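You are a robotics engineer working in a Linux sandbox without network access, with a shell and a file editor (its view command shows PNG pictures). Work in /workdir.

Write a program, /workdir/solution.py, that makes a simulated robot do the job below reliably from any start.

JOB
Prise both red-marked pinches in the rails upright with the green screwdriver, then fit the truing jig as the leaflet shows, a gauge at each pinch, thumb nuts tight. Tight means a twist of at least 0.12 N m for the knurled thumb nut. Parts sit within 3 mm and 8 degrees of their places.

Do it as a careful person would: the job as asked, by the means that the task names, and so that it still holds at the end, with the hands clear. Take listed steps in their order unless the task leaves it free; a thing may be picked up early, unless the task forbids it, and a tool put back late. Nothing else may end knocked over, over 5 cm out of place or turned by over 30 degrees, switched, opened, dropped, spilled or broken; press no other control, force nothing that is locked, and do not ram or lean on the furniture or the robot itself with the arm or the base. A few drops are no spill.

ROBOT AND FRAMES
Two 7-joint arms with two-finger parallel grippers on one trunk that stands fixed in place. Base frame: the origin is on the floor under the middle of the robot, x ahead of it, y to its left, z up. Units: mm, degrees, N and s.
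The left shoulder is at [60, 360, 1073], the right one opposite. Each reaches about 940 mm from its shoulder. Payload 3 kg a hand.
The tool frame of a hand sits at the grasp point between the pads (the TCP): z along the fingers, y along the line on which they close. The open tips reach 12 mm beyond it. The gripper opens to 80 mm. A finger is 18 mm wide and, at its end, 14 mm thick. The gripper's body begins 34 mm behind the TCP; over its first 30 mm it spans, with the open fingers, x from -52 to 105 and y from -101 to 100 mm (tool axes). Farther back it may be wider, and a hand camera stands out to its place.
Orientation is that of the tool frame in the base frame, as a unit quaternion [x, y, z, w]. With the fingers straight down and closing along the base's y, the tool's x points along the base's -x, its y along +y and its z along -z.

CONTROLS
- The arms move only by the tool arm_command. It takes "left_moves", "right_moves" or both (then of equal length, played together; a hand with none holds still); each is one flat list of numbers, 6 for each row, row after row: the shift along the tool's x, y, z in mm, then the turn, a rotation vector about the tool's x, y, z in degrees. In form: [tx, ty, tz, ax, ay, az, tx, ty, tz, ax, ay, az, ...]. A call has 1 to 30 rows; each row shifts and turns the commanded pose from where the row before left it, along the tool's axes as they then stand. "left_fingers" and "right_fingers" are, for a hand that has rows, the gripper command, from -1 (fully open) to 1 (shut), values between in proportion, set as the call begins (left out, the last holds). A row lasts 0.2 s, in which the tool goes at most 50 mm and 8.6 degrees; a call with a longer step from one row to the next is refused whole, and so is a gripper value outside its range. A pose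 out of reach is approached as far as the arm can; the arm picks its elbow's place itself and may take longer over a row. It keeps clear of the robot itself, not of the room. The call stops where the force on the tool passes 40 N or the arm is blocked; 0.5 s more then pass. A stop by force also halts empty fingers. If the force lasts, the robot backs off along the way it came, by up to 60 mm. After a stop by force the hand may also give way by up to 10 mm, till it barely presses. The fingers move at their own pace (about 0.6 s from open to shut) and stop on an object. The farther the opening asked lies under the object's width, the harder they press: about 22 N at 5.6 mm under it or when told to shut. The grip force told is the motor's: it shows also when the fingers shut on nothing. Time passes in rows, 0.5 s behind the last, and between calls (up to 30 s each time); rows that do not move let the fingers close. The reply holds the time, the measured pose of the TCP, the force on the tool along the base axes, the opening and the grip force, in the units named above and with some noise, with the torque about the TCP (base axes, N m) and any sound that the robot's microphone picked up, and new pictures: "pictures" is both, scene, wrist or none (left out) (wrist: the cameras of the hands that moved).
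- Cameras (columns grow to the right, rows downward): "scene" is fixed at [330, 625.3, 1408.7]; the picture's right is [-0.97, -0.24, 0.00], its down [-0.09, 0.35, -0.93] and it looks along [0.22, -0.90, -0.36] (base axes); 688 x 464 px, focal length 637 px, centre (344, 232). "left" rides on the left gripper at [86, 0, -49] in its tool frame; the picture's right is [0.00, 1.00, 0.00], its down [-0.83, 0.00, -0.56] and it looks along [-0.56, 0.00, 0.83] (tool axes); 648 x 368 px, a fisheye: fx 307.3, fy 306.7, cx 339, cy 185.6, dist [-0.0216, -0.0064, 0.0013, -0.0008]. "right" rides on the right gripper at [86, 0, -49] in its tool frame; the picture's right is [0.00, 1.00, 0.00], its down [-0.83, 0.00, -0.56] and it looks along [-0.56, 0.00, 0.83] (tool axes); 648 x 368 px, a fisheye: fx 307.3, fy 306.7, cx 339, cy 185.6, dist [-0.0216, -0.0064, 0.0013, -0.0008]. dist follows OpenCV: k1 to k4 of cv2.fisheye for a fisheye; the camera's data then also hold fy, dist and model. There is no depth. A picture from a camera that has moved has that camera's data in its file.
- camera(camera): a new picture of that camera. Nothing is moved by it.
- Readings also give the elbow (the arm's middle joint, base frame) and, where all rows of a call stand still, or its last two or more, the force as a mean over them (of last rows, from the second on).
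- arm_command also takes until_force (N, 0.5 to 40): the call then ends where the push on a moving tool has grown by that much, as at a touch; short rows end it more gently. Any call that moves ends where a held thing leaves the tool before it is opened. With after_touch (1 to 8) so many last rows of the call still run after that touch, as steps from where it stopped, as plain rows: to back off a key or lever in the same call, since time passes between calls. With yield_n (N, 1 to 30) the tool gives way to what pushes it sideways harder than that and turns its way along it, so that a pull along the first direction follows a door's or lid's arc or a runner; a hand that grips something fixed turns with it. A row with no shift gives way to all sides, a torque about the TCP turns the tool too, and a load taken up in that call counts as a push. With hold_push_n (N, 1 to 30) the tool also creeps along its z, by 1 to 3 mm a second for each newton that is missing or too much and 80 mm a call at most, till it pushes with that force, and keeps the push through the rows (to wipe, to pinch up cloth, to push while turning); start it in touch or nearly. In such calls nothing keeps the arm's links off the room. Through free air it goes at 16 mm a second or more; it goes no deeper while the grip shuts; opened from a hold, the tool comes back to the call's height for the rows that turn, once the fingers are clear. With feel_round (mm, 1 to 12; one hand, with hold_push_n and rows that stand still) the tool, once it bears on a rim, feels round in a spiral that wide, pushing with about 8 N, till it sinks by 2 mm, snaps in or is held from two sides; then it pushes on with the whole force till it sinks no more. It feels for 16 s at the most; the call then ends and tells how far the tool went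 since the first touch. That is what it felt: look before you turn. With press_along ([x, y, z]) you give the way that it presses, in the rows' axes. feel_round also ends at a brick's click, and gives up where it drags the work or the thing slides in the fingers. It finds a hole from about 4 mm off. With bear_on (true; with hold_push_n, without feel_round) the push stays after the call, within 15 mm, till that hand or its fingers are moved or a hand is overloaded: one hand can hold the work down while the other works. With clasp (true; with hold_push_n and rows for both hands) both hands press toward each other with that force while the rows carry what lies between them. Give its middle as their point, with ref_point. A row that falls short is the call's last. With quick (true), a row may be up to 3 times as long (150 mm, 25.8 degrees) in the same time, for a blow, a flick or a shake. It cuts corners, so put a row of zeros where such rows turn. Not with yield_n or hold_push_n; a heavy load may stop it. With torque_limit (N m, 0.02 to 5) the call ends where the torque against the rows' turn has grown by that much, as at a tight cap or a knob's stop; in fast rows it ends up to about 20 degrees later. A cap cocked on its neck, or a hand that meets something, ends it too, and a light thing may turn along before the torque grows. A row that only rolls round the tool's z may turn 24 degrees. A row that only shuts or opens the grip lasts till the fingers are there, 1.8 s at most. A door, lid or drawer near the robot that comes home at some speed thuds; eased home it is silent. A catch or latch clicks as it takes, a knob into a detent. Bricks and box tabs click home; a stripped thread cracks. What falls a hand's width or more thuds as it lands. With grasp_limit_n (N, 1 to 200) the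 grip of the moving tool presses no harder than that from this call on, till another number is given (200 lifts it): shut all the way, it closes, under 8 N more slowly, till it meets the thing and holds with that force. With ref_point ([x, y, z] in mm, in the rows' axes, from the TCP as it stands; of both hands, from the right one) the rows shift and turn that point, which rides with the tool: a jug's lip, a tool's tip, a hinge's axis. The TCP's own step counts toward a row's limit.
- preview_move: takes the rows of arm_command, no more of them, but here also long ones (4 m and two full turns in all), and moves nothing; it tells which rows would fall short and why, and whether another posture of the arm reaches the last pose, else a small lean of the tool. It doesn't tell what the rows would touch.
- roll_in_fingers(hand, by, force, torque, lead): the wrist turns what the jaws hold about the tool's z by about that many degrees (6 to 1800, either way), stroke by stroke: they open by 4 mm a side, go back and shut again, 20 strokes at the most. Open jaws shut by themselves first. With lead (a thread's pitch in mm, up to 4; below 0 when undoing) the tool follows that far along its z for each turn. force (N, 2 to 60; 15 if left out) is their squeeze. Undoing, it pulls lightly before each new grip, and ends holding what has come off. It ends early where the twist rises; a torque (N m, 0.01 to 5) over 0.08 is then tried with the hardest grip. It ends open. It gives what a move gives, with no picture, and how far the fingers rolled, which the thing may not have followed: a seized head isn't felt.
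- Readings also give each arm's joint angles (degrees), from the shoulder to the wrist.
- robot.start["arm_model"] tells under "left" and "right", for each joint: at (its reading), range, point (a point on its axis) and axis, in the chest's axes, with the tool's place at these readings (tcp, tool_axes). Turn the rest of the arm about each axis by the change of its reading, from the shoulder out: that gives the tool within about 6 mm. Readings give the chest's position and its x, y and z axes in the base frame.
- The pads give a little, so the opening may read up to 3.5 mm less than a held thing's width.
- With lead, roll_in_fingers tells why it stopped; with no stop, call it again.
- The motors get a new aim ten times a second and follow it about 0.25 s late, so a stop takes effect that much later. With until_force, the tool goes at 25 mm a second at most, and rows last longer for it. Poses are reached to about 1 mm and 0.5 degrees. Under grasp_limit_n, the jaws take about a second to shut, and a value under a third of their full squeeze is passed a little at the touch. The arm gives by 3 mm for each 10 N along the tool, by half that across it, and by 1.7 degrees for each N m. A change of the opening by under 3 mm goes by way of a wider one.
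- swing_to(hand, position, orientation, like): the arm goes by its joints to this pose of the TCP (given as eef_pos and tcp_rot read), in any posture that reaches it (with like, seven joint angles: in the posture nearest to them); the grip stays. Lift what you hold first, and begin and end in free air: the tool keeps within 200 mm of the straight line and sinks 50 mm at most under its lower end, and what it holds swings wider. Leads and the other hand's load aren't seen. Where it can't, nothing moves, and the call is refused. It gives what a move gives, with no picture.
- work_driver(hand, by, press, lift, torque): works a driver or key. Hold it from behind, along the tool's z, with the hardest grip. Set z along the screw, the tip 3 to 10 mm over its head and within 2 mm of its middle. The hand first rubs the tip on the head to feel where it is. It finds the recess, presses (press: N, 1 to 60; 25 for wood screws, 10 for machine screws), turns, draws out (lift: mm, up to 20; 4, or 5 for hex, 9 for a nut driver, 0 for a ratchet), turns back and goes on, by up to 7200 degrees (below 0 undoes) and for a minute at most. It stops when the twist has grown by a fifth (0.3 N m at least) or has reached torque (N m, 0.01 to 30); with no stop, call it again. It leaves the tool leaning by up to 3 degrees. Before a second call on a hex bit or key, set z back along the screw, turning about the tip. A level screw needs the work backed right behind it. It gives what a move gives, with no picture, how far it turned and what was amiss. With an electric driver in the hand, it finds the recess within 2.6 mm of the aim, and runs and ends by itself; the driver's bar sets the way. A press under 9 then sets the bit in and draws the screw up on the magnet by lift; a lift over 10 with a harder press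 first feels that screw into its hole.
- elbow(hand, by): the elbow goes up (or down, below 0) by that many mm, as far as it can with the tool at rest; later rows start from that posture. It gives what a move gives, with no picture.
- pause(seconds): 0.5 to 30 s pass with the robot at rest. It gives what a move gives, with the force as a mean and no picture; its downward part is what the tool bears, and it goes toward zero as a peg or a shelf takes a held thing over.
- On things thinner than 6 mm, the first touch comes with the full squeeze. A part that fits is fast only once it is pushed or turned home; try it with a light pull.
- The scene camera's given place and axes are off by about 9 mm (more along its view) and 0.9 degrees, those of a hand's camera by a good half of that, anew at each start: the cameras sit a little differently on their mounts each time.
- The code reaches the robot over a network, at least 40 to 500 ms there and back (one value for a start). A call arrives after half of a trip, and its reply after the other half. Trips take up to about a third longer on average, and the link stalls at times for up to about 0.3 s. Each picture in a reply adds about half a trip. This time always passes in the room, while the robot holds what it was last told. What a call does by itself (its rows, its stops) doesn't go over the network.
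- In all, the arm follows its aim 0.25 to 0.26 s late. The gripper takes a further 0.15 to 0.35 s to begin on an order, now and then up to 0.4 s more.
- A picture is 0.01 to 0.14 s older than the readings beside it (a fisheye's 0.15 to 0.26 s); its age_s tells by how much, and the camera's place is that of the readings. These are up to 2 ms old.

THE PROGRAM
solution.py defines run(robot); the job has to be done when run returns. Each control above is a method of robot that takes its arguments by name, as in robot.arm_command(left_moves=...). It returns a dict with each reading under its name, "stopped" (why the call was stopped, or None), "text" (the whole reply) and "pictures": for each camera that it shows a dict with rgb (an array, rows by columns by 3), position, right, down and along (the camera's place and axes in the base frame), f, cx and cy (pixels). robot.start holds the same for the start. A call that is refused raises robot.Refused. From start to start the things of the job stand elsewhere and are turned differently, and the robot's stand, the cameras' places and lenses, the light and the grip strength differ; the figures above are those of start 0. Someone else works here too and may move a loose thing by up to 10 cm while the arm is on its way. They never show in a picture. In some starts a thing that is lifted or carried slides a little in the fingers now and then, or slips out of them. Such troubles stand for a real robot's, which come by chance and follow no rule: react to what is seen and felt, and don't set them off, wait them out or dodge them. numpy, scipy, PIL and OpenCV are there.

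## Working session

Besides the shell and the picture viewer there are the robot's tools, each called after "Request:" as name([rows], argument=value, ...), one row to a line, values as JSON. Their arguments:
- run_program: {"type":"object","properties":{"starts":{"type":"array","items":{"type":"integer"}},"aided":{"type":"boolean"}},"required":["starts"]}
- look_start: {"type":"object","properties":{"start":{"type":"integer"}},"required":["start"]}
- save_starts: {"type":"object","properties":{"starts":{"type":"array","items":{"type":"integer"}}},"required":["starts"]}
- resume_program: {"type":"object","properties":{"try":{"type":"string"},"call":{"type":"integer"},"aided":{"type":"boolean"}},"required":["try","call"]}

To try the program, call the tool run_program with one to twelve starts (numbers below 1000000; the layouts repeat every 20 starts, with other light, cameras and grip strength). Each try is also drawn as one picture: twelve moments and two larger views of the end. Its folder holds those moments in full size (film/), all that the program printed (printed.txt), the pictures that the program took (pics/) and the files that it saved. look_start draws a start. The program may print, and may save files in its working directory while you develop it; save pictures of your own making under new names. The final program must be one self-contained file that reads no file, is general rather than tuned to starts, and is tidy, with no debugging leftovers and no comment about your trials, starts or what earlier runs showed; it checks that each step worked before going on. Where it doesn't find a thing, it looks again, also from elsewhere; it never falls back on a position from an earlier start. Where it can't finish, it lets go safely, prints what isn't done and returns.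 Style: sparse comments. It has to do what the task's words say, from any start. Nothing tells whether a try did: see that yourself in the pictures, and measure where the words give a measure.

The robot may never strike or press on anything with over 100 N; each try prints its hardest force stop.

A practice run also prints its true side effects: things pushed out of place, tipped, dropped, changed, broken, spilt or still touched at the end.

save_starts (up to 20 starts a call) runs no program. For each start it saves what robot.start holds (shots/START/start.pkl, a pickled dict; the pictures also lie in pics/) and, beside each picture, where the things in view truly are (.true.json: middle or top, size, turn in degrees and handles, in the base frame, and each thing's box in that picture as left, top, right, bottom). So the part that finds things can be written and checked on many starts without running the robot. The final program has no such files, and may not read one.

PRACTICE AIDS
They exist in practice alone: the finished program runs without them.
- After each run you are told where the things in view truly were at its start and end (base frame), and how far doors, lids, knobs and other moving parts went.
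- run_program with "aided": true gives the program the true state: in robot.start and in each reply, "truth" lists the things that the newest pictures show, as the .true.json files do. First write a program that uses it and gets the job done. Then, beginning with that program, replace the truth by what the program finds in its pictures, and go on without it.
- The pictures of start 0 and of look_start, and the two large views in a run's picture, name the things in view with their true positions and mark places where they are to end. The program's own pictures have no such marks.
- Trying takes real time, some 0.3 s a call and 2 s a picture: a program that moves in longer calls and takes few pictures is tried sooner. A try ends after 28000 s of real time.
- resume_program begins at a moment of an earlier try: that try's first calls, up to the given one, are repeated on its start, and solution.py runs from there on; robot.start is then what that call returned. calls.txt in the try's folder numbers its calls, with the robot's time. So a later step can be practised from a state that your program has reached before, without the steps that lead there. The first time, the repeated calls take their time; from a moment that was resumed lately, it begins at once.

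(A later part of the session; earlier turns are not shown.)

```bash
cd /workdir; cat src/k_parts.py src/z_run.py dev/debug.py
```

```text
# ---------------------------------------------------------------- handling the parts

def pick(bench, part, grasp):
    """Grips and lifts the part; tells whether the hand has it."""
    arm, kind, tool = bench.use(grasp.arm), part.kind, grasp.tool
    back = lambda distance: tool.shifted(-distance * tool.R[:, 2])
    arm.grip(grasp.opening)
    if bench.go(arm, back(50)):
        score, pose = kind.shape.refine(part.pose, [arm.shoot()], [1, 1, 0, 0, 0, 1], (1, 1, 0, 0, 0))
        note('  hover', round(score, 2), pose.p - part.pose.p)
        if (score < part.score - 0.3 or np.linalg.norm(pose.p - part.pose.p) > 2.5) and part.steady < 2:
            return False
        arm.settle(back(16 - tool.local(part.points())[:, 2].min()))
        arm.probe(tool, 5)
        short = (tool.p - arm.tool.p) @ tool.R[:, 2]
        if short < 2.5 and -max(4.5, grasp.width / 5) < arm.grip(0) - grasp.width < 1.5:
            arm.load = Part(kind, gripped_pose(part, arm.tool), part.score)
            arm.load.width = arm.opening
            bench.parts.remove(part)
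            if part.threaded:
                unscrew(arm)
            arm.follow([arm.tool.shifted(45 * Z)], step=8)
            note('  picked', round(short, 1), arm.opening, arm.load.pose.p)
            return True
        note('  pick failed', round(short, 1), arm.opening)
        arm.grip(grasp.opening)
        arm.follow([back(50)], step=10)
    bench.failed.append(tool)
    return False


def gripped_pose(part, tool):
    """The part's pose in the tool frame, once the pads have squared it."""
    held, up = tool.inverse() @ part.pose, up_of(part.kind, part.pose.R) @ tool.R
    if abs(up[1]) > 0.7:
        up, along = Y * np.sign(up[1]), unit(held.R[:, 0] * [1, 0, 1] + 1e-6 * X)
    else:
        up = unit(up * [1, 0, 1])
        along = Y if not part.kind.round and abs(held.R[1, 0]) > 0.7 else np.cross(Y, up)
    return Pose(held.p * [1, 0, 1], np.c_[along, np.cross(up, along), up])


def drag(bench, part):
    """Draws a part that the fingers can't get round into the open, under their tips; tells whether there was a way."""
    plan = plan_drag(bench, part)
    note('  drag', plan and (plan[0].side, plan[0].split(plan[1])[0][3:], plan[1].p - part.pose.p, plan[2]))
    if plan:
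        arm, tool, shift = plan
        bench.use(arm).grip(0)
        bench.failed.append(tool)
        if bench.go(arm, tool.shifted(35 * Z)):
            arm.settle(tool.shifted(6 * Z))
            if arm.probe(tool.shifted(-4 * Z), 3):
                arm.press(6, -Z, [STILL] * 3 + arm.rows(arm.between(arm.tool, arm.tool.shifted(shift), 3)[:24]) + [STILL] * 3)
                note('  dragged', arm.tool.p - tool.p, arm.read('contact_force'), arm.reading['stopped'])
                part.pose = part.pose.shifted((arm.tool.p - tool.p) * [1, 1, 0])
                part.steady = part.misses = 0
                bench.used_spots.append(part.pose.p)
            arm.follow([arm.tool.shifted(35 * Z)], step=8)
        arm.grip(50)
    return bool(plan)


def still_held(arm):
    return abs(arm.opening - arm.load.width) < 2


def measure_load(bench, arm, surely):
    """Sees whether the held part has slid in the fingers; if so, the other hand's camera helps to find where to."""
    shots, kind, axes = [arm.shoot()], arm.load.kind, arm.tool.R
    score, pose = kind.shape.refine(arm.held, shots, [1.5, 0, 0, 0, 0, 0], (2, 1, 0, 0, 0), 40, axes)
    note('  load', round(score, 2), arm.held.local(pose.p), check(Part(kind, arm.held), shots))
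    if surely or score < kind.least - 0.25 or np.linalg.norm(pose.p - arm.held.p) > 2:
        shots += bench.looks(bench.other(arm), arm.held.p, 2, shots, slants=(55, 68), distances=(170, 220))[1:]
        bench.park(bench.other(arm))
        score, pose = max((kind.shape.refine(arm.held, shots, [d, 0.3, d, 0, 3 * d, 0], axes=axes) for d in (1, 3)), key=lambda fit: fit[0])
        note('  load*', len(shots), round(score, 2), arm.held.local(pose.p), round(slope(pose.R[:, 2]), 1), check(Part(kind, pose), shots), keep(shots, 'load', arm.held))
        if len(shots) > 1 and score > kind.least - 0.2:
            arm.load.pose = arm.tool.inverse() @ pose


def release(bench, arm, spare=10):
    part, arm.load = Part(arm.load.kind, arm.held), None
    bench.parts.append(part)
    arm.grip(max(arm.opening, min(80, arm.opening + spare)))
    arm.follow([arm.tool.shifted(45 * Z)], step=12)
    return part


def set_down(bench, arm):
    """Lays the held part in a free place, from where it can be picked well."""
    if arm.opening < 3:
        bench.last_seen[arm.load.kind], arm.load = arm.held.p, None
        note('  lost it')
        return
    for tool in itertools.islice(plan_set_down(bench, arm), 6):
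        if bench.go(arm, tool.shifted(25 * Z)):
            arm.probe(tool.shifted(-1.5 * Z), 3)
            note('  set down', bench.plate.local(arm.held.p), round(slope(arm.tool.R[:, 2])), round(slope(arm.held.R[:, 2])), arm.tool.p - tool.p)
            bench.used_spots.append(release(bench, arm, 14).pose.p)
            return
        if arm.opening < 3:
            return set_down(bench, arm)
    raise Trouble('there was no free place for the %s' % arm.load.kind.name)


def seat(bench, arm, place):
    """Lowers the held part onto its stud or into the groove; tells whether it went home."""
    kind, space = arm.load.kind, bench.space(arm)
    rim = bench.plate.p[2] + (RAIL_TOP if kind is GAUGE else STUD_TOP)
    entry = rim - (place.p[2] + kind.cloud[:, 2].min())
    enough = entry - 2 if kind is NUT else 2.0

    def cost(pose):
        tool = arm.holding_at(pose.shifted(2.5 * Z))
        fingers = space.finger_gap(tool, finger_boxes(arm.opening + 10, arm.opening))
        return arm.effort(tool) + 2 * max(0, 4 - fingers) + max(0, 12 - space.gap(tool.shifted(12 * Z), BODY, 12))

    target = min(placings(kind, place), key=cost)
    above = lambda height: arm.holding_at(target.shifted(height * Z))
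    height = lambda: arm.held.p[2] - place.p[2]
    for attempt in range(3):
        if not bench.go(arm, above(entry + 16)) or not still_held(arm):
            return False
        measure_load(bench, arm, attempt > 0)
        if slope(arm.load.pose.R[:, 2]) > 12:
            return False
        arm.settle(above(entry + 3), 0.4)
        arm.probe(above(-1.5))
        note('  down', round(height(), 1), 'of', round(entry, 1), (arm.held.p - place.p)[:2])
        for _ in range(3):
            before = height()
            if before < enough or not still_held(arm):
                break
            arm.press(8, -Z, [STILL] * 10, feel_round=2 + attempt)
            if enough < height() < before - 1.5:
                arm.probe(arm.tool.shifted(-Z * (height() + 1.5)))
            note('  feel', round(height(), 1), (arm.held.p - place.p)[:2])
            if height() > before - 1.5:
                break
        if still_held(arm) and height() < enough and np.linalg.norm((arm.held.p - place.p)[:2]) < 5:
            return True
        arm.follow([arm.tool.shifted(Z * (entry + 16 - height()))], step=8)
    return False


def twist(arm):
    """Turns the nut a little further with the hardest grip, and gives the torque that this took."""
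    tool, torque = arm.tool, 0.0
    arm.grip(0)
    before = arm.read('wrist_torque')[2]
    for _ in range(4):
        arm.command([np.r_[0, 0, 0, 0, 0, 1]] * 4 + [STILL] * 3)
        torque = max(torque, arm.read('wrist_torque')[2] - before)
        note('  twist', round(before, 2), round(arm.read('wrist_torque')[2], 2), arm.read('finger_force'))
        if torque > TIGHT:
            break
    arm.grip(34)
    arm.follow([tool])
    return torque


def tighten(arm, place):
    """Runs the nut down; tells whether it came tight."""
    for _ in range(9):
        before = arm.held.p[2]
        arm.reading = arm.robot.roll_in_fingers(hand=arm.side, by=1800, lead=PITCH, torque=TIGHT, force=22)
        note('  roll', arm.held.p - place.p, arm.reading['stopped'], arm.reading.get('fingers rolled'))
        if (arm.reading['stopped'] or before - arm.held.p[2] < 0.6) and twist(arm) > 0.8 * TIGHT:
            return True
    return False


def unscrew(arm):
    for _ in range(5):
        arm.reading = arm.robot.roll_in_fingers(hand=arm.side, by=-1800, lead=-PITCH, force=30)
        note('  unscrew', arm.held.p, arm.opening, arm.reading['stopped'])
        if still_held(arm):
            return
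    arm.grip(0)


def sits(bench, arm, part, place):
    """Looks whether the part sits at its place, and renews its pose."""
    kind = part.kind
    shots = bench.looks(arm, place.p, 2, without=part, slants=(35,))
    places = place.p + np.outer(steps(-2, 45, 1), Z)
    score, pose = kind.shape.search(places, place.R[None], shots, [0.6, 0.6, 1, 1.5, 1.5, 1], 1, 1)
    if kind is GAUGE:
        score, pose = kind.shape.refine(part.pose, shots, [1, 2, 1, 1, 1, 1])
    part.pose, part.score = pose, score
    note('  sits', kind.name, round(score, 2), place.local(pose.p), round(slope(pose.R[:, 2]), 1), check(part, shots))
    return score > kind.least - 0.15 and np.linalg.norm(pose.p - place.p) < 2.5 and slope(pose.R[:, 2]) < 7


def in_the_way(bench, kind, place):
    """The loose parts where the hand must work to fit a part."""
    low, high = ([-26, -34, -11], [26, 34, 50]) if kind is GAUGE else ([-24, -44, -60], [24, 44, 60])
    inside = lambda P: ((P > low) & (P < high)).all(1).any()
    return [part for part in bench.parts if not part.fitted and inside(place.local(part.points()))]


def make_room(bench, part):
    """Draws a part into the open, or takes away a neighbour that hems it in."""
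    distance = lambda other: np.linalg.norm(other.pose.p - part.pose.p)
    neighbours = sorted((p for p in bench.parts if p is not part and not p.fitted and distance(p) < 60), key=distance)
    if not drag(bench, part):
        for neighbour in neighbours:
            if plan_grasp(bench, neighbour):
                return move(bench, neighbour)
        bench.failed.clear()


def move(bench, part, place=None):
    """Picks the part and brings it to the place if it can, else to a free one; tells whether it is fitted."""
    if not bench.inspect(bench.nearer_arm(part.pose.p), part):
        return False
    grasp = plan_grasp(bench, part, place)
    if not grasp or part.misses > 3 and not part.threaded:
        note('  no grasp', keep([], 'site', part.pose))
        make_room(bench, part)
        return False
    note('  grasp', grasp.arm.side, round(grasp.cost, 1), grasp.arm.split(grasp.tool)[0][3:], grasp.tool.local(part.pose.p), grasp.opening, grasp.direct)
    arm = grasp.arm
    if not pick(bench, part, grasp):
        part.misses += 1
        return False
    if not (grasp.direct and still_held(arm) and seat(bench, arm, place)):
        set_down(bench, arm)
        return False
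    tight = part.kind is not NUT or tighten(arm, place)
    part = release(bench, arm, 0 if part.kind is NUT else 10)
    part.threaded = part.kind is NUT
    part.fitted = sits(bench, arm, part, place) and tight
    return part.fitted


def fit(bench, kind, place):
    for _ in range(20):
        blockers = sorted(in_the_way(bench, kind, place), key=lambda part: part.kind is kind)
        loose = [part for part in bench.parts if part.kind is kind and not part.fitted]
        if len(blockers) > 1 or blockers and blockers[0].kind is not kind:
            move(bench, blockers[0])
        elif not loose:
            bench.search(kind)
        elif move(bench, min(blockers or loose, key=lambda part: np.linalg.norm(part.pose.p - place.p)), place):
            return
    raise Trouble('a %s could not be fitted' % kind.name)


def recheck(bench, kind, place):
    """Fits a part anew if it has left its place."""
    part = min(bench.parts, key=lambda part: np.linalg.norm(part.pose.p - place.p))
    arm = bench.use(bench.nearer_arm(place.p))
    part.fitted = sits(bench, arm, part, place) or sits(bench, arm, part, place)
    if not part.fitted:
        fit(bench, kind, place)


def assembly():
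    """The leaflet's steps after the prising: each part's kind and its place on the plate."""
    order = [(GAUGE, flat_pose(0, y, RAIL_TOP + 7, 90)) for y in (PINCH, -PINCH)]
    height = 0.0
    for kind in (SPACER, ROLLER, SPACER, BRIDGE, NUT):
        order += [(kind, Pose(p + Z * (height + kind.half[2]))) for p in ([0 * X] if kind is BRIDGE else STUDS)]
        height += 2 * kind.half[2]
    return order


# ---------------------------------------------------------------- the job

def tasks(bench):
    """The job's steps in their order, each as its name and its action."""
    yield 'finding the things', bench.survey
    yield 'prising the near pinch', lambda: straighten(bench, 1)
    yield 'prising the far pinch', lambda: straighten(bench, -1)
    yield 'putting the screwdriver back', lambda: stow_driver(bench)
    for kind, place in assembly():
        yield 'fitting a ' + kind.name, lambda kind=kind, place=place: fit(bench, kind, bench.plate @ place)
    for kind, place in assembly()[:2]:
        yield 'checking a ' + kind.name, lambda kind=kind, place=place: recheck(bench, kind, bench.plate @ place)


def let_go(bench, arm):
    if arm.load and arm.load.kind is DRIVER and still_held(arm):
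        insert_driver(bench, arm)
    if arm.load:
        set_down(bench, arm)


def run(robot):
    bench = Bench(robot)
    to_do = list(tasks(bench))
    try:
        while to_do:
            to_do[0][1]()
            to_do.pop(0)
        print('Done: both pinches are upright and the jig is fitted.')
    except (Trouble, robot.Refused) as trouble:
        print('Stopped: %s. Not done: %s.' % (trouble, ', '.join(name for name, _ in to_do)))
    for arm in bench.arms if bench.fixed else ():
        try:
            let_go(bench, arm)
            bench.park(arm)
        except (Trouble, robot.Refused) as trouble:
            print('The %s hand is not clear: %s.' % (arm.side, trouble))


import pickle, time
np.set_printoptions(suppress=True, precision=1, linewidth=250, legacy='1.25')
STATE = {}
NAMES = {'spacer': SPACER, 'ball roller': ROLLER, 'knurled thumb nut': NUT, 'groove gauge': GAUGE, 'roller bridge': BRIDGE, 'green flat screwdriver': DRIVER}
_shoot, _run, _init, _command = Arm.shoot, run, Bench.__init__, Arm.command


def shoot(self):
    reply = self.robot.camera(camera=self.side)
    shot = Shot(reply['pictures'][self.side], self)
    shot.truth = reply.get('truth') or []
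    STATE['n'] = STATE.get('n', 0) + 1
    STATE['calls'] = STATE.get('calls', 0) + 1
    return shot


def command(self, rows, **options):
    stopped = _command(self, rows, **options)
    STATE['t'] = self.reading['time_s']
    if STATE['t'] > STATE.get('cap', 2600):
        STATE['cap'] = 1e9
        raise Trouble('time cap')
    if stopped and not any(k in options for k in ('until_force', 'feel_round')) or stopped and 'limit' in stopped:
        note('!!', self.side, stopped[:110], self.tool.p)
    return stopped


def init(self, robot):
    _init(self, robot)
    STATE['bench'] = self


Arm.shoot, Bench.__init__, Arm.command = shoot, init, command


def note(*words):
    with open('log.txt', 'a') as f:
        print('%4d' % STATE.get('t', 0), *words, file=f)


def check(part, shots):
    T = [t for s in shots for t in s.truth if NAMES.get(t['name']) is part.kind]
    if not T:
        return ''
    c = part.pose([0, 0, -6.5] if part.kind is GAUGE else [0, 0, 0])
    t = min(T, key=lambda t: np.linalg.norm(c - t['centre']))
    return 'TRUE%s t%d' % (np.array(t['centre']) - c, t['tilt'])


def report(bench, shots):
    note('parts', len(bench.parts), 'shots', len(shots))
    for p in bench.parts + bench.suspects:
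        note('   ', p.kind.name, bench.plate.local(p.pose.p), round(slope(p.pose.R[:, 2])), round(p.score, 2), check(p, shots), '?' * (p in bench.suspects))
    if len(bench.parts) < 11:
        keep(shots, 'survey', bench.plate)


def keep(shots, tag, pose):
    b = STATE['bench']
    STATE['k'] = STATE.get('k', 0) + 1
    data = [(dict(s.lens, rgb=cv2.imencode('.png', s.rgb)[1]), s.arm.side, s.arm.mount, s.arm.balance, s.opening, s.truth) for s in shots]
    pickle.dump((data, (pose.p, pose.R), dict({n: (p.p, p.R) for n, p in b.fixed.items()}, parts=[(p.kind.name, p.pose.p, p.pose.R, p.fitted) for p in b.parts])), open('%s%03d.pkl' % (tag, STATE['k']), 'wb'))
    return ''


def flaps(shots):
    return {t['name'][:4]: t['now'] for s in shots for t in s.truth if 'pinched' in t['name']}


def moment(arm):
    F, T = arm.read('contact_force') + [0, 0, 1.2], arm.read('wrist_torque')
    return 'M %.2f F %.1f' % ((T + np.cross(arm.tool.p - arm.held.p, F) / 1000)[1], F @ arm.held.R[:, 2])


def run(robot):
    t = time.time()
    try:
        _run(robot)
    finally:
        note('end: real %d s, cpu %d s, %d pictures' % (time.time() - t, time.process_time(), STATE.get('n', 0)))
```

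```bash
cd /workdir; cat src/l_driver.py
```

```text
# ---------------------------------------------------------------- prising

HANDLE_GRIP = 180.0
LEANS = (14, 3, 17, 5, 22, 6, 22)


def driver_at(bench, x, y, z, yaw, lean=0.0):
    return bench.plate @ Pose([x, y, z], turn(Y, lean) @ turn(Z, yaw))


def driver_arm(bench):
    return min(bench.arms, key=lambda arm: np.linalg.norm(bench.fixed['stand'].p - arm.shoulder))


def grip_driver(bench, arm, tool, approach):
    """Grips the handle at this pose of the hand, coming by way of the offset; tells whether the hand has it."""
    arm.grip(48)
    if not bench.go(arm, tool.shifted(1.5 * approach)):
        return False
    arm.settle(tool.shifted(approach), 1)
    arm.probe(tool, 6)
    if np.linalg.norm(arm.tool.p - tool.p) < 5:
        arm.settle(tool, 0.8)
        if abs(arm.grip(0) - 27.5) < 2.5:
            driver = bench.fixed.pop('driver')
            arm.load = Part(DRIVER, Pose(arm.tool.local(driver.p) * [1, 0, 1], tool.R.T @ driver.R))
            arm.load.width = arm.opening
            return True
        arm.grip(48)
    bench.failed.append(tool)
    arm.follow([tool.shifted(2 * approach)], step=12)
    return False


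def draw_driver(bench, arm):
    """Draws the screwdriver from its stand, gripped so that the arm reaches both pinches."""
    stowed = bench.fixed['driver']
    work = [driver_at(bench, 0, y, z, -90 * arm.sign, lean) for y in (PINCH, -PINCH) for z, lean in ((70, 0), (0, 22), (0, -22))]
    grips = [Pose(HANDLE_GRIP * Z, hand_turn(0, -pitch)) for pitch in range(0, 50, 5)]
    tool = stowed @ min(grips, key=lambda g: max(0.55, *[arm.strain(p @ g) for p in work + [stowed.shifted(125 * Z)]]))
    note('driver grip', round(slope(tool.R[:, 2])))
    if grip_driver(bench, arm, tool, 35 * Z - 10 * tool.R[:, 2]):
        arm.follow([arm.tool.shifted(125 * Z)], step=8)


def lift_driver(bench, arm):
    """Picks up the screwdriver from where it lies, at a slant that lets the hand hold it upright."""
    lying, options = bench.fixed.pop('driver'), []
    space, bench.fixed['driver'] = bench.space(arm), lying
    for along, pitch, back in grid([180, 167, 154, 192], range(30, 90, 10), [0, 3, 6]):
        R = hand_turn(0, -pitch)
        tool = lying @ Pose(along * Z - back * R[:, 2], R)
        room = min(4 * space.finger_gap(tool, finger_boxes(48, 28)), space.gap(tool, BODY, 12))
        if room > 2 and arm.strain(tool) < 0.95 and arm.gap(space, tool.shifted(50 * Z), 10, 48) >= 10:
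            options.append((pitch / 15 + back / 2 + abs(along - 170) / 15 - room / 3 + arm.effort(tool) + 4 * bench.failures(tool), tool))
    note('lift driver', len(options), options and lying.local(min(options, key=lambda option: option[0])[1].p))
    if options and grip_driver(bench, arm, min(options, key=lambda option: option[0])[1], 35 * Z):
        arm.follow([arm.tool.shifted(70 * Z)], step=8)


def driver_in_stand(bench):
    return np.linalg.norm(bench.fixed['stand'].local(bench.fixed['driver'](SHAFT_LENGTH * Z))[:2]) < 10


def find_driver(bench, arm):
    """Looks for the screwdriver in its stand, then all over the bench."""
    stowed = bench.fixed['driver'] = bench.fixed['stand'] @ STOWED
    bench.surveyed = False
    shots = bench.looks(arm, stowed(HANDLE_MIDDLE * Z), 3, slants=(40,), distances=(230, 280))
    places = stowed(np.outer(steps(0, 100, 4) + HANDLE_MIDDLE, Z))
    score, pose = HANDLE.search(places, stowed.R[None], shots, [1, 1, 2, 0, 0, 0])
    note('in stand?', round(score, 2), stowed.local(pose.p), keep(shots, 'stand', stowed))
    turns = np.array([turn(Z, yaw) @ turn(Y, tilt) for yaw, tilt in grid(range(0, 360, 10), [100, 90, 80, 65, 45, 25])])
    for slant in (0, 25) * int(score < 0.05):
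        shots = bench.sweep(bench.arms, bench.spots(125, 40), slants=(slant, 20))
        places = np.vstack([bench.spots(5) + z * Z for z in (20, 45, 80)])
        for peak in peaks(places, colour_votes(bench, shots, places, 'green'), 0.6, 40, 6):
            near = peak + grid(steps(-30, 30, 10), steps(-30, 30, 10), [-8, 8])
            score, pose = max((score, pose), HANDLE.search(near, turns, best_views(bench, shots, peak, 4), [5, 5, 5, 5, 5, 5], 5, 4), key=lambda fit: fit[0])
            note('  lying?', bench.plate.local(peak), round(score, 2), bench.plate.local(pose.p), pose.R[:, 2])
        keep(shots, 'lying', pose)
        if score > 0.05:
            bench.fixed['driver'] = pose @ Pose(-HANDLE_MIDDLE * Z)
            shots = bench.looks(bench.use(arm), pose.p, 3, distances=(200, 240))
            score, pose = HANDLE.refine(pose, shots, [3, 3, 3, 3, 3, 3])
            axis = pose.R[:, 2]
            pose = Pose(pose.p, turn(Z, heading(axis)) @ turn(Y, math.degrees(math.acos(axis[2]))))
            note('  close', round(score, 2), bench.plate.local(pose.p), axis, check(Part(DRIVER, pose @ Pose(-52.5 * Z)), shots), keep(shots, 'close', pose))
            if score > 0.2:
                break
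    if score < 0.05:
        raise Trouble('the screwdriver slipped from the hand and was not found')
    bench.fixed['driver'], bench.surveyed = pose @ Pose(-HANDLE_MIDDLE * Z), True


def measure_driver(bench, arm, rolls=(0,)):
    """Has the other hand's camera see where the tip is, and by which of the rolls the blade is turned."""
    other = bench.other(arm)
    tools = [arm.holding_at(driver_at(bench, -40, 0, 75, yaw)) for yaw in range(0, 360, 45)]
    if not bench.go(arm, min(tools, key=lambda tool: -arm.sign * tool.R[0, 1])) or not still_held(arm):
        return False
    shots = bench.looks(other, arm.held(30 * Z), 3, slants=(65,), distances=(190, 240))
    bench.park(other)
    starts = [arm.held @ flat_pose(0, 0, 0, roll) for roll in rolls]
    fits = [DRIVER.shape.refine(start, shots, [2, 2, 1, 1, 1, 2], (3, 2, 2, 1, 1, 0, 0, 0, 0, 0)) for start in starts]
    score, pose = max(fits, key=lambda fit: fit[0])
    note('driver', len(shots), np.round([f[0] for f in fits], 2).tolist(), arm.held.local(pose.p), turn_vector(arm.held.R.T @ pose.R), keep(shots, 'driver', arm.held))
    if len(shots) > 1 and score > DRIVER.least:
        arm.load.pose = arm.tool.inverse() @ pose
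    return still_held(arm)


def hold_driver(bench, arm, for_work):
    """Sees to it that the hand holds the screwdriver, if for work in the grip that it gets in the stand."""
    for attempt in range(8):
        if arm.load and not still_held(arm):
            arm.load = None
            arm.grip(60)
        if not arm.load:
            if attempt > 1 or 'driver' not in bench.fixed:
                find_driver(bench, arm)
            if not for_work and driver_in_stand(bench):
                return
            arm.askew = not driver_in_stand(bench)
            (lift_driver if arm.askew else draw_driver)(bench, bench.use(arm))
        if arm.load and measure_driver(bench, arm, (0, 45, 90, -45) if arm.askew else (0,)):
            if not (arm.askew and for_work):
                return
            insert_driver(bench, arm)
    raise Trouble('the screwdriver could not be taken up')


def pinch_angle(bench, arm, side):
    """How far the red piece of rail leans into the groove, seen from straight above."""
    for shot in bench.looks(bench.use(arm), bench.plate([0, side * PINCH, RAIL_TOP]), 1, slants=(0, 15), distances=(130, 170)):
        across = steps(-6, 8, 0.1)
        red = shot.plan(shot.rgb @ np.float32([1, -0.5, -0.5]), bench.plate, -side * across, side * PINCH + steps(-11, 11, 1), RAIL_TOP)
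        red = np.median(red, 1)
        edge = across[np.argmax(red > red.max() / 2)]
        note('pinch', side, round(edge, 2), round(red.max()), bench.plate.local(shot.eye.p), flaps([shot]))
        if red.max() > 15:
            return math.degrees((3.0 - edge) / (RAIL_TOP - 3))
    return None


def prise(bench, arm, side):
    """Slides the blade along the groove into the pinch at this end, and levers the bent rail back."""
    yaw, y = -90 * arm.sign, side * PINCH
    at = lambda x, y, z: arm.holding_at(driver_at(bench, x, y, z, yaw))
    tip = lambda: bench.plate.local(arm.held.p)
    if not bench.go(arm, at(0, y - 27 * side, 65)):
        return False
    arm.settle(at(0, y - 27 * side, RAIL_TOP + 6))
    done = arm.probe(at(0, y - 27 * side, -3), 3) and tip()[2] < 9
    note('floor', tip(), done)
    if done:
        arm.load.pose = arm.tool.inverse() @ arm.held.shifted(Z * (3 - tip()[2]))
        arm.settle(at(0, y - 27 * side, 15))
        arm.follow([at(4 * side, y - 27 * side, 15), at(4 * side, y, 15), at(2.5 * side, y, 12)], step=4)
        arm.press(11, -arm.held.R[:, 2])
        done = tip()[2] < 11
        note('wedged', tip(), done)
    lean = 0
    for goal in LEANS + (0,) if done else ():
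        count = math.ceil(abs(goal - lean) / 2)
        row = np.r_[0, 0, 0, bench.plate.R[:, 1] @ arm.tool.R * side * (lean - goal) / count]
        pivot = [float(v) for v in arm.load.pose(3 * Z)]
        if goal:
            arm.press(11, -arm.held.R[:, 2], [row] * count + [STILL] * 3, ref_point=pivot)
        else:
            arm.command([row] * count + [STILL] * 3, ref_point=pivot)
        note('lean', goal, tip(), moment(arm), arm.reading['stopped'])
        lean = goal
    arm.follow([arm.tool.shifted(Z * (65 - tip()[2]) - side * X)], step=8)
    return done


def insert_driver(bench, arm):
    """Feels the held screwdriver into its stand and lets go of it there."""
    stowed = bench.fixed['stand'] @ STOWED
    target = min((stowed @ flat_pose(0, 0, 0, yaw) for yaw in (0, 180)), key=lambda pose: arm.effort(arm.holding_at(pose.shifted(100 * Z))))
    entry = POST[2] - STOWED.p[2]
    at = lambda x, y, z: arm.holding_at(target @ Pose([x, y, z]))
    height = lambda: arm.held.p[2] - stowed.p[2]
    if not bench.go(arm, at(0, 0, entry + 18)):
        return
    for x, y in [(0, 0), (1.3, 0), (-1.3, 0), (0, 2), (0, -2), (2.6, 0), (-2.6, 0)]:
        if not still_held(arm):
            return
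        arm.settle(at(x, y, entry + 4), 0.4)
        arm.probe(at(x, y, entry - 12), 3)
        note('stow', x, y, round(height() - entry, 1), stowed.local(arm.held.p))
        if height() < entry - 8:
            arm.probe(at(x, y, -3), 6)
            note('stow', round(height(), 1), stowed.local(arm.held.p))
            if height() < 25:
                arm.load, bench.fixed['driver'] = None, stowed
                arm.grip(48)
                arm.follow([arm.tool.shifted(55 * Z - 15 * arm.tool.R[:, 2])], step=10)
                return
        arm.follow([arm.tool.shifted(Z * (entry + 4 - height()))], step=8)


def stow_driver(bench):
    arm = driver_arm(bench)
    for _ in range(4):
        hold_driver(bench, arm, False)
        if arm.load:
            insert_driver(bench, arm)
        if not arm.load:
            return
    raise Trouble('the screwdriver did not go back into its stand')


def straighten(bench, side):
    arm = driver_arm(bench)
    for attempt in range(5):
        if attempt or not (arm.load and still_held(arm)):
            hold_driver(bench, arm, True)
        if prise(bench, arm, side):
            angle = pinch_angle(bench, bench.other(arm), side)
            bench.use(arm)
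            if angle is not None and angle < 2.5:
                return
    raise Trouble('a pinch did not come upright')
```

```bash
cd /workdir; cat dev/t31.py dev/t29.py dev/t26.py dev/dv.py dev/harness.py dev/ed.py dev/crop.py; ls data/r016/* data/r018/* data/r019/* | head -150
```

```text
exec(open('/workdir/dev/t29.py').read().split('if __name__')[0])
if sys.argv[1]=='s': kind,true,F=SPACER,np.array([527,-284,969.]),['78/survey001','78/search010','78/search015']
else: kind,true,F=ROLLER,np.array([411,-225,977.]),['72/survey001','72/search004','72/search005']
for f in F:
    S,p,site=load('data/r019/%s.pkl'%f); t=time.time()
    P=site.spots(2.2)+kind.half[0]*Z
    v=np.exp(votes(site,S,P,lambda shot,P: 3+np.log(0.01+sample(shot.clutter(),shot.project(P))))-3)
    if f==F[1]:
        im=np.zeros((230,340)); L=site.fixed['tray'].local(P); im[np.int32((226-L[:,0])/2),np.int32((336-L[:,1])/2)]=v*500; im=cv2.dilate(im,np.ones((2,2)));  save('c'+sys.argv[1],cv2.resize(np.dstack([im]*3),None,fx=1.5,fy=1.5))
    Q=site.points(); Q=Q[Q[:,2]>site.level(Q)+0.5]
    free=cKDTree(Q[:,:2]).query(P[:,:2])[0]>kind.half[2]; P,v=P[free],v[free]
    tv=v[np.linalg.norm(P-true,axis=1)<7].max(); pk=list(peaks(P,v,tv-1e-6,14,200))
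    print(f,len(S),'%.0fs'%(time.time()-t),'true %.2f rank %d top %.2f'%(tv,len(pk),v.max()),pk[-1]-true,flush=True)
    V=best_views(site,S,true,3,10); q=fit_part(site,kind,true,V); print('   fit',round(q.score,2),round(slope(q.pose.R[:,2])),q.pose.p-true)
exec(open('/workdir/dev/dv.py').read())
true=np.array([527,-284,969.])
def load(f):
    S,p,site=kept(f); K={k.name:k for k in KINDS}
    for n,pp,R,fit in site.listed:
        q=Part(K[n],Pose(pp,R),.6); q.fitted=fit
        if n!='spacer' or fit: site.parts.append(q)
    return S,p,site
if __name__=='__main__':
  if sys.argv[1]=='a':
    for f in ('survey001','search007','search010','search015'):
        S,p,site=load('data/r019/78/%s.pkl'%f); t=time.time()
        P=site.spots(2.2)+10*Z; v=ring_votes(site,S,P,tilts(90,6,180))
        free=cKDTree(np.vstack([q.points() for q in site.parts]+[[0,0,0]])[:,:2]).query(P[:,:2])[0]>7
        print(f,len(S),'%.0fs'%(time.time()-t),'true %.2f'%v[np.linalg.norm(P-true,axis=1)<4].max(),[(site.plate.local(k)[:2].round().astype(int).tolist(),round(float(v[(P==k).all(1)][0]),2)) for k in peaks(P[free],v[free],0.1,12,7)],flush=True)
        V=best_views(site,S,true,3,10); q=fit_part(site,SPACER,true,V); print('   fit',round(q.score,2),round(slope(q.pose.R[:,2])),q.pose.p-true,[int(np.degrees(np.arccos(unit(s.eye.p-true)[2]))) for s in V])
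  else:
    for f in sorted(glob.glob('data/r019/78/forget*.pkl')):
        S,p,site=load(f); q=fit_part(site,SPACER,p.p,S); print('%.2f/%d'%(q.score,slope(q.pose.R[:,2])),end=' ',flush=True)
exec(open('/workdir/dev/dv.py').read())
NAMES = {'spacer': SPACER, 'ball roller': ROLLER, 'knurled thumb nut': NUT, 'groove gauge': GAUGE, 'roller bridge': BRIDGE}
def rate(p,S):
    T=[t for s in S for t in s.truth if NAMES.get(t['name']) is p.kind]
    c=p.pose([0,0,-6.5] if p.kind is GAUGE else [0,0,0]); return min([np.linalg.norm(c-t['centre']) for t in T]+[99])
if __name__=='__main__':
  for f in sys.argv[1:]:
    S,plate,site=kept(f); t=time.time()
    find_parts(site,S,KINDS,site.spots(2.2),'edge' in f)
    d=lambda p:'%s%.2f/%d(%.0f)'%(p.kind.name[0],p.score,slope(p.pose.R[:,2]),rate(p,S))
    print(f[-17:],len(site.parts),'%.0fs'%(time.time()-t),*map(d,site.parts),'| ?',*map(d,site.suspects))
import sys,pickle,glob,time; sys.path.insert(0,'/workdir/dev')
import numpy as np
np.set_printoptions(suppress=True,linewidth=200,precision=2)
for f in sorted(glob.glob('/workdir/src/[a-y]_*.py')): exec(compile(open(f).read(),f,'exec'),globals())
MOUNT=np.array([[0,1,0],[-.8266,0,-.5629],[-.5629,0,.8266]]).T
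class FakeArm:
    def __init__(s,side): s.side=side; s.mount=np.zeros(6); s.opening=40; s.balance=np.ones(3,np.float32)
def mkshot(d,arm,opening=40):
    R=np.array([d['right'],d['down'],d['along']]).T@MOUNT.T
    arm.tool=Pose(np.array(d['position'])-R@LENS,R); arm.opening=opening
    return Shot(d,arm)
def save(n,im): cv2.imwrite('/workdir/v/'+n+'.png',np.ascontiguousarray(np.clip(im,0,255).astype(np.uint8)[:,:,::-1]))
def tile(ims,cols):
    ims=list(ims)
    while len(ims)%cols: ims.append(ims[0]*0)
    return np.vstack([np.hstack(ims[i:i+cols]) for i in range(0,len(ims),cols)])
def top(shot,frame,x0,x1,y0,y1,z,s,g=0):
    xs=np.arange(x1,x0,-1/s); ys=np.arange(y1,y0,-1/s)
    im=np.clip(shot.plan(shot.rgb,frame,xs,ys,z),0,255).astype(np.uint8)
    if g:
        for x in range(int(np.ceil(x0/g))*g,int(x1)+1,g):
            r=int(round((x1-x)*s)); cv2.line(im,(0,r),(8,r),(0,255,255)); cv2.putText(im,str(x),(9,r+4),0,.35,(0,255,255))
            for y in range(int(np.ceil(y0/g))*g,int(y1)+1,g):
                c=int(round((y1-y)*s)); im[max(r-1,0):r+1,max(c-1,0):c+1]=(0,255,255)
        for y in range(int(np.ceil(y0/g))*g,int(y1)+1,g):
            c=int(round((y1-y)*s)); cv2.putText(im,str(y),(c-12,12),0,.35,(0,255,255))
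    return im
import layouts,os
def dataset(s,cal=True):
    D,T=pickle.load(open(f'/workdir/data/d{s}.pkl','rb'))
    A={h:FakeArm(h) for h in('left','right')}; S=[]
    for t,h,d,tr in D:
        d=dict(d); d['rgb']=cv2.imdecode(d['rgb'],1); x=mkshot(d,A[h],80); x.tag=t; x.truth=tr; S.append(x)
    o=np.r_[layouts.plate(s),972]; f=f'/workdir/data/cal{s}.pkl'
    if not cal: return S,Pose(o),T
    if not os.path.exists(f):
        plate,ok=calibrate([x for x in S if x.tag in('over','cal','sur')],Pose(o))
        print(s,ok,plate.p-o,round(heading(plate.R[:,0]),2),A['left'].mount,A['right'].mount)
        pickle.dump((plate.p,plate.R,A['left'].mount,A['right'].mount),open(f,'wb'))
    p,R,A['left'].mount,A['right'].mount=pickle.load(open(f,'rb'))
    for x in S: x.remount()
    for a in A.values(): balance_colours(a,[x for x in S if x.tag=='cal'],Pose(p,R))
    return S,Pose(p-[0,0,.8],R),T
SETS=sorted(int(f.split('/d')[-1][:-4]) for f in glob.glob('/workdir/data/d[0-9]*.pkl'))
def kept(f):
    data,(p,R),fixed=pickle.load(open(f,'rb')); A={}; S=[]
    for d,side,mount,bal,op,tr in data:
        a=A.setdefault(side,FakeArm(side)); a.mount=mount; a.balance=bal
        d=dict(d); d['rgb']=cv2.imdecode(d['rgb'],1); x=mkshot(d,a,op); x.truth=tr; S.append(x)
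    site=Site(); site.listed=fixed.pop('parts',[]); site.fixed={n:Pose(*v) for n,v in fixed.items()}
    return S,Pose(p,R),site
def overlay(shot,shape,pose,centre,half,zoom,gamma=1.0,dots=True):
    c=shot.project(np.array([centre]))[0]
    M=np.array([[zoom,0,(half-c[0])*zoom],[0,zoom,(half-c[1])*zoom]])
    im=cv2.warpAffine((255*(shot.rgb/255.)**gamma).astype(np.uint8),M,(int(2*half*zoom),)*2,flags=cv2.INTER_CUBIC)
    if shape is not None and dots:
        P,T,A,B,r=np.split(shape.lines,[3,6,9,12],axis=1); e=pose.local(shot.eye.p)
        a,b=((e-P)*A).sum(1)>0,((e-P)*B).sum(1)>0
        for u in shot.project(pose(P[np.where(r[:,0]>0,a^b,a|b)]))@M[:,:2].T+M[:,2]: cv2.circle(im,tuple(np.int32(u+.5)),1,(255,0,255),-1)
    return im
exec(open('/workdir/dev/dv.py').read())
def note(*a): pass
def keep(*a): return ''
NAMES = {'spacer': SPACER, 'ball roller': ROLLER, 'knurled thumb nut': NUT, 'groove gauge': GAUGE, 'roller bridge': BRIDGE}
class FakeRobot:
    def __init__(s,n): s.start=pickle.load(open(f'/workdir/shots/{n%20}/start.pkl','rb'))
def make_bench(n):
    b=Bench(FakeRobot(n)); o=np.r_[layouts.plate(n),972.]; T=layouts.truth(n)
    bd=[t for t in T if 'board' in t['name']][0]
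    b.fixed=dict(plate=Pose(o),leaflet=Pose(o+[99,-20,-12]),stand=Pose(o+[30,225,-12]),tray=Pose(o+[80.5,-20,-12]),board=flat_pose(*bd['centre'][:2],960,bd['yaw']+90))
    b.fixed['driver']=b.fixed['stand']@STOWED; b.surveyed=True
    for t in T:
        k=NAMES.get(t['name'])
        if not k: continue
        c=np.array(t['centre'],float); tilt=t['tilt']
        if k.round:
            c[2]=np.mean(t['foot_top_z']); 
            if tilt>90: tilt=180-tilt
            if tilt:
                Q=b.points(); Q=Q[np.linalg.norm(Q-c,axis=1)<30].reshape(-1,3)
                def bad(R):
                    L=Pose(c,R).local(Q); d=np.maximum(np.hypot(L[:,0],L[:,1])-k.half[0],np.abs(L[:,2])-k.half[2])
                    return np.maximum(0,-d).sum()
                R=min(tilts(tilt,72),key=bad)
            else: R=np.eye(3)
            pose=Pose(c,R)
        elif k is BRIDGE: pose=flat_pose(c[0],c[1],964.5,t['yaw']+90)
        else:
            R=turn(Z,t['yaw'])@turn(X,tilt); pose=Pose(c+6.5*R[:,2],R)
        b.parts.append(Part(k,pose,0.6))
    for a in b.arms:
        a.reading=dict(a.reading); a.reading[a.side+'_eef_pos']=a.rest.p; a.reading[a.side+'_tcp_rot']=[0,1,0,0]
    return b
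def desc(b,p): 
    return '%s(%d,%d,%d t%d)'%(p.kind.name[:2],*(b.plate.local(p.pose.p)+[0,0,12]),slope(p.pose.R[:,2]))
if __name__=='__main__':
  for n in map(int,sys.argv[1:]):
    b=make_bench(n); places={}
    for k,pl in assembly(): places.setdefault(k,b.plate@pl)
    out=[]
    for p in b.parts:
        t=time.time(); g=plan_grasp(b,p,places[p.kind]); t=time.time()-t
        if g and g.direct and g.cost<9: continue
        if g: out.append('%s %.0f%s %.0fs'%(desc(b,p),g.cost,'D'*int(g.direct),t)); continue
        t1=time.time(); d=plan_drag(b,p); t1=time.time()-t1
        if d:
            old=p.pose; p.pose=p.pose.shifted(d[2]); g=plan_grasp(b,p,places[p.kind]); p.pose=old
        out.append('%s NONE %.0fs drag %.0fs %s'%(desc(b,p),t,t1,d and (d[2][:2].round(),round(slope(d[1].R[:,2])),g and round(g.cost))))
    print(n,' | '.join(out),flush=True)
import re
def sub(f,a,b,n=1):
    p='/workdir/'+(f if '/' in f else 'src/'+f+'.py'); s=open(p).read()
    assert s.count(a)>=1,(f,a[:60]); assert n==0 or s.count(a)==n,(f,a[:60],s.count(a))
    open(p,'w').write(s.replace(a,b))
def between(f,a,b,new):
    p='/workdir/'+(f if '/' in f else 'src/'+f+'.py'); s=open(p).read()
    i=s.index(a); j=len(s) if b is None else s.index(b,i+1)
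    open(p,'w').write(s[:i]+new+s[j:])
exec(open('/workdir/dev/dv.py').read())
import json
def runshots(run,t0,t1):
    calls=[l.split() for l in open(f'/workdir/runs/{run}/calls.txt')]
    cams=[(int(c[0]),float(c[1])) for c in calls if c[-1]=='camera']
    files=sorted([f for f in glob.glob(f'/workdir/runs/{run}/pics/*.png') if not os.path.basename(f).startswith('000')],key=lambda f:int(os.path.basename(f).split('_')[0]))
    out=[]
    for (n,t),f in zip(cams[::-1],files[::-1]):
        if t0<=t<=t1:
            d=json.load(open(f[:-3]+'json')); d['rgb']=cv2.imread(f)[:,:,::-1].copy(); s=mkshot(d,FakeArm('x'),80); s.t=t; out.append(s)
    return out[::-1]
def crops(S,p,half=35,zoom=3.5,gamma=0.8): return [overlay(s,None,None,p,half,zoom,gamma) for s in S]
data/r016/driver002.pkl
data/r016/pinch003.pkl
data/r016/pinch004.pkl
data/r016/survey001.pkl

data/r018/40:
driver001.pkl
driver002.pkl
forget003.pkl
log.txt
search004.pkl

data/r018/41:
driver001.pkl
driver002.pkl
log.txt
search003.pkl

data/r018/42:
driver002.pkl
driver003.pkl
forget005.pkl
forget007.pkl
forget008.pkl
forget009.pkl
forget011.pkl
forget013.pkl
forget014.pkl
forget016.pkl
log.txt
search004.pkl
search006.pkl
search010.pkl
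search012.pkl
search015.pkl
search017.pkl
survey001.pkl

data/r018/43:
driver002.pkl
driver003.pkl
log.txt
search004.pkl
survey001.pkl

data/r018/44:
log.txt
survey001.pkl

data/r018/45:
driver001.pkl
driver002.pkl
load003.pkl
load004.pkl
log.txt

data/r018/46:
driver001.pkl
driver002.pkl
load003.pkl
load004.pkl
load005.pkl
load006.pkl
load007.pkl
load008.pkl
load009.pkl
load010.pkl
load011.pkl
load012.pkl
load013.pkl
load014.pkl
load015.pkl
load016.pkl
load017.pkl
load018.pkl
load019.pkl
load020.pkl
load021.pkl
load022.pkl
load023.pkl
load024.pkl
load025.pkl
load026.pkl
load027.pkl
load028.pkl
load029.pkl
load030.pkl
log.txt

data/r018/47:
driver002.pkl
driver003.pkl
log.txt
survey001.pkl

data/r018/48:
driver001.pkl
driver002.pkl
load003.pkl
log.txt

data/r018/49:
driver001.pkl
driver002.pkl
forget004.pkl
load003.pkl
log.txt
search005.pkl

data/r019/60:
driver001.pkl
driver002.pkl
forget003.pkl
log.txt
search004.pkl
site005.pkl
site006.pkl
site007.pkl

data/r019/66:
driver001.pkl
driver002.pkl
log.txt

data/r019/67:
driver001.pkl
driver002.pkl
log.txt
search004.pkl
search005.pkl
site003.pkl

data/r019/69:
driver001.pkl
driver002.pkl
load006.pkl
load007.pkl
load008.pkl
log.txt
search005.pkl
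site003.pkl
site004.pkl

data/r019/71:
driver001.pkl
driver002.pkl
forget003.pkl
forget006.pkl
log.txt
search005.pkl
```

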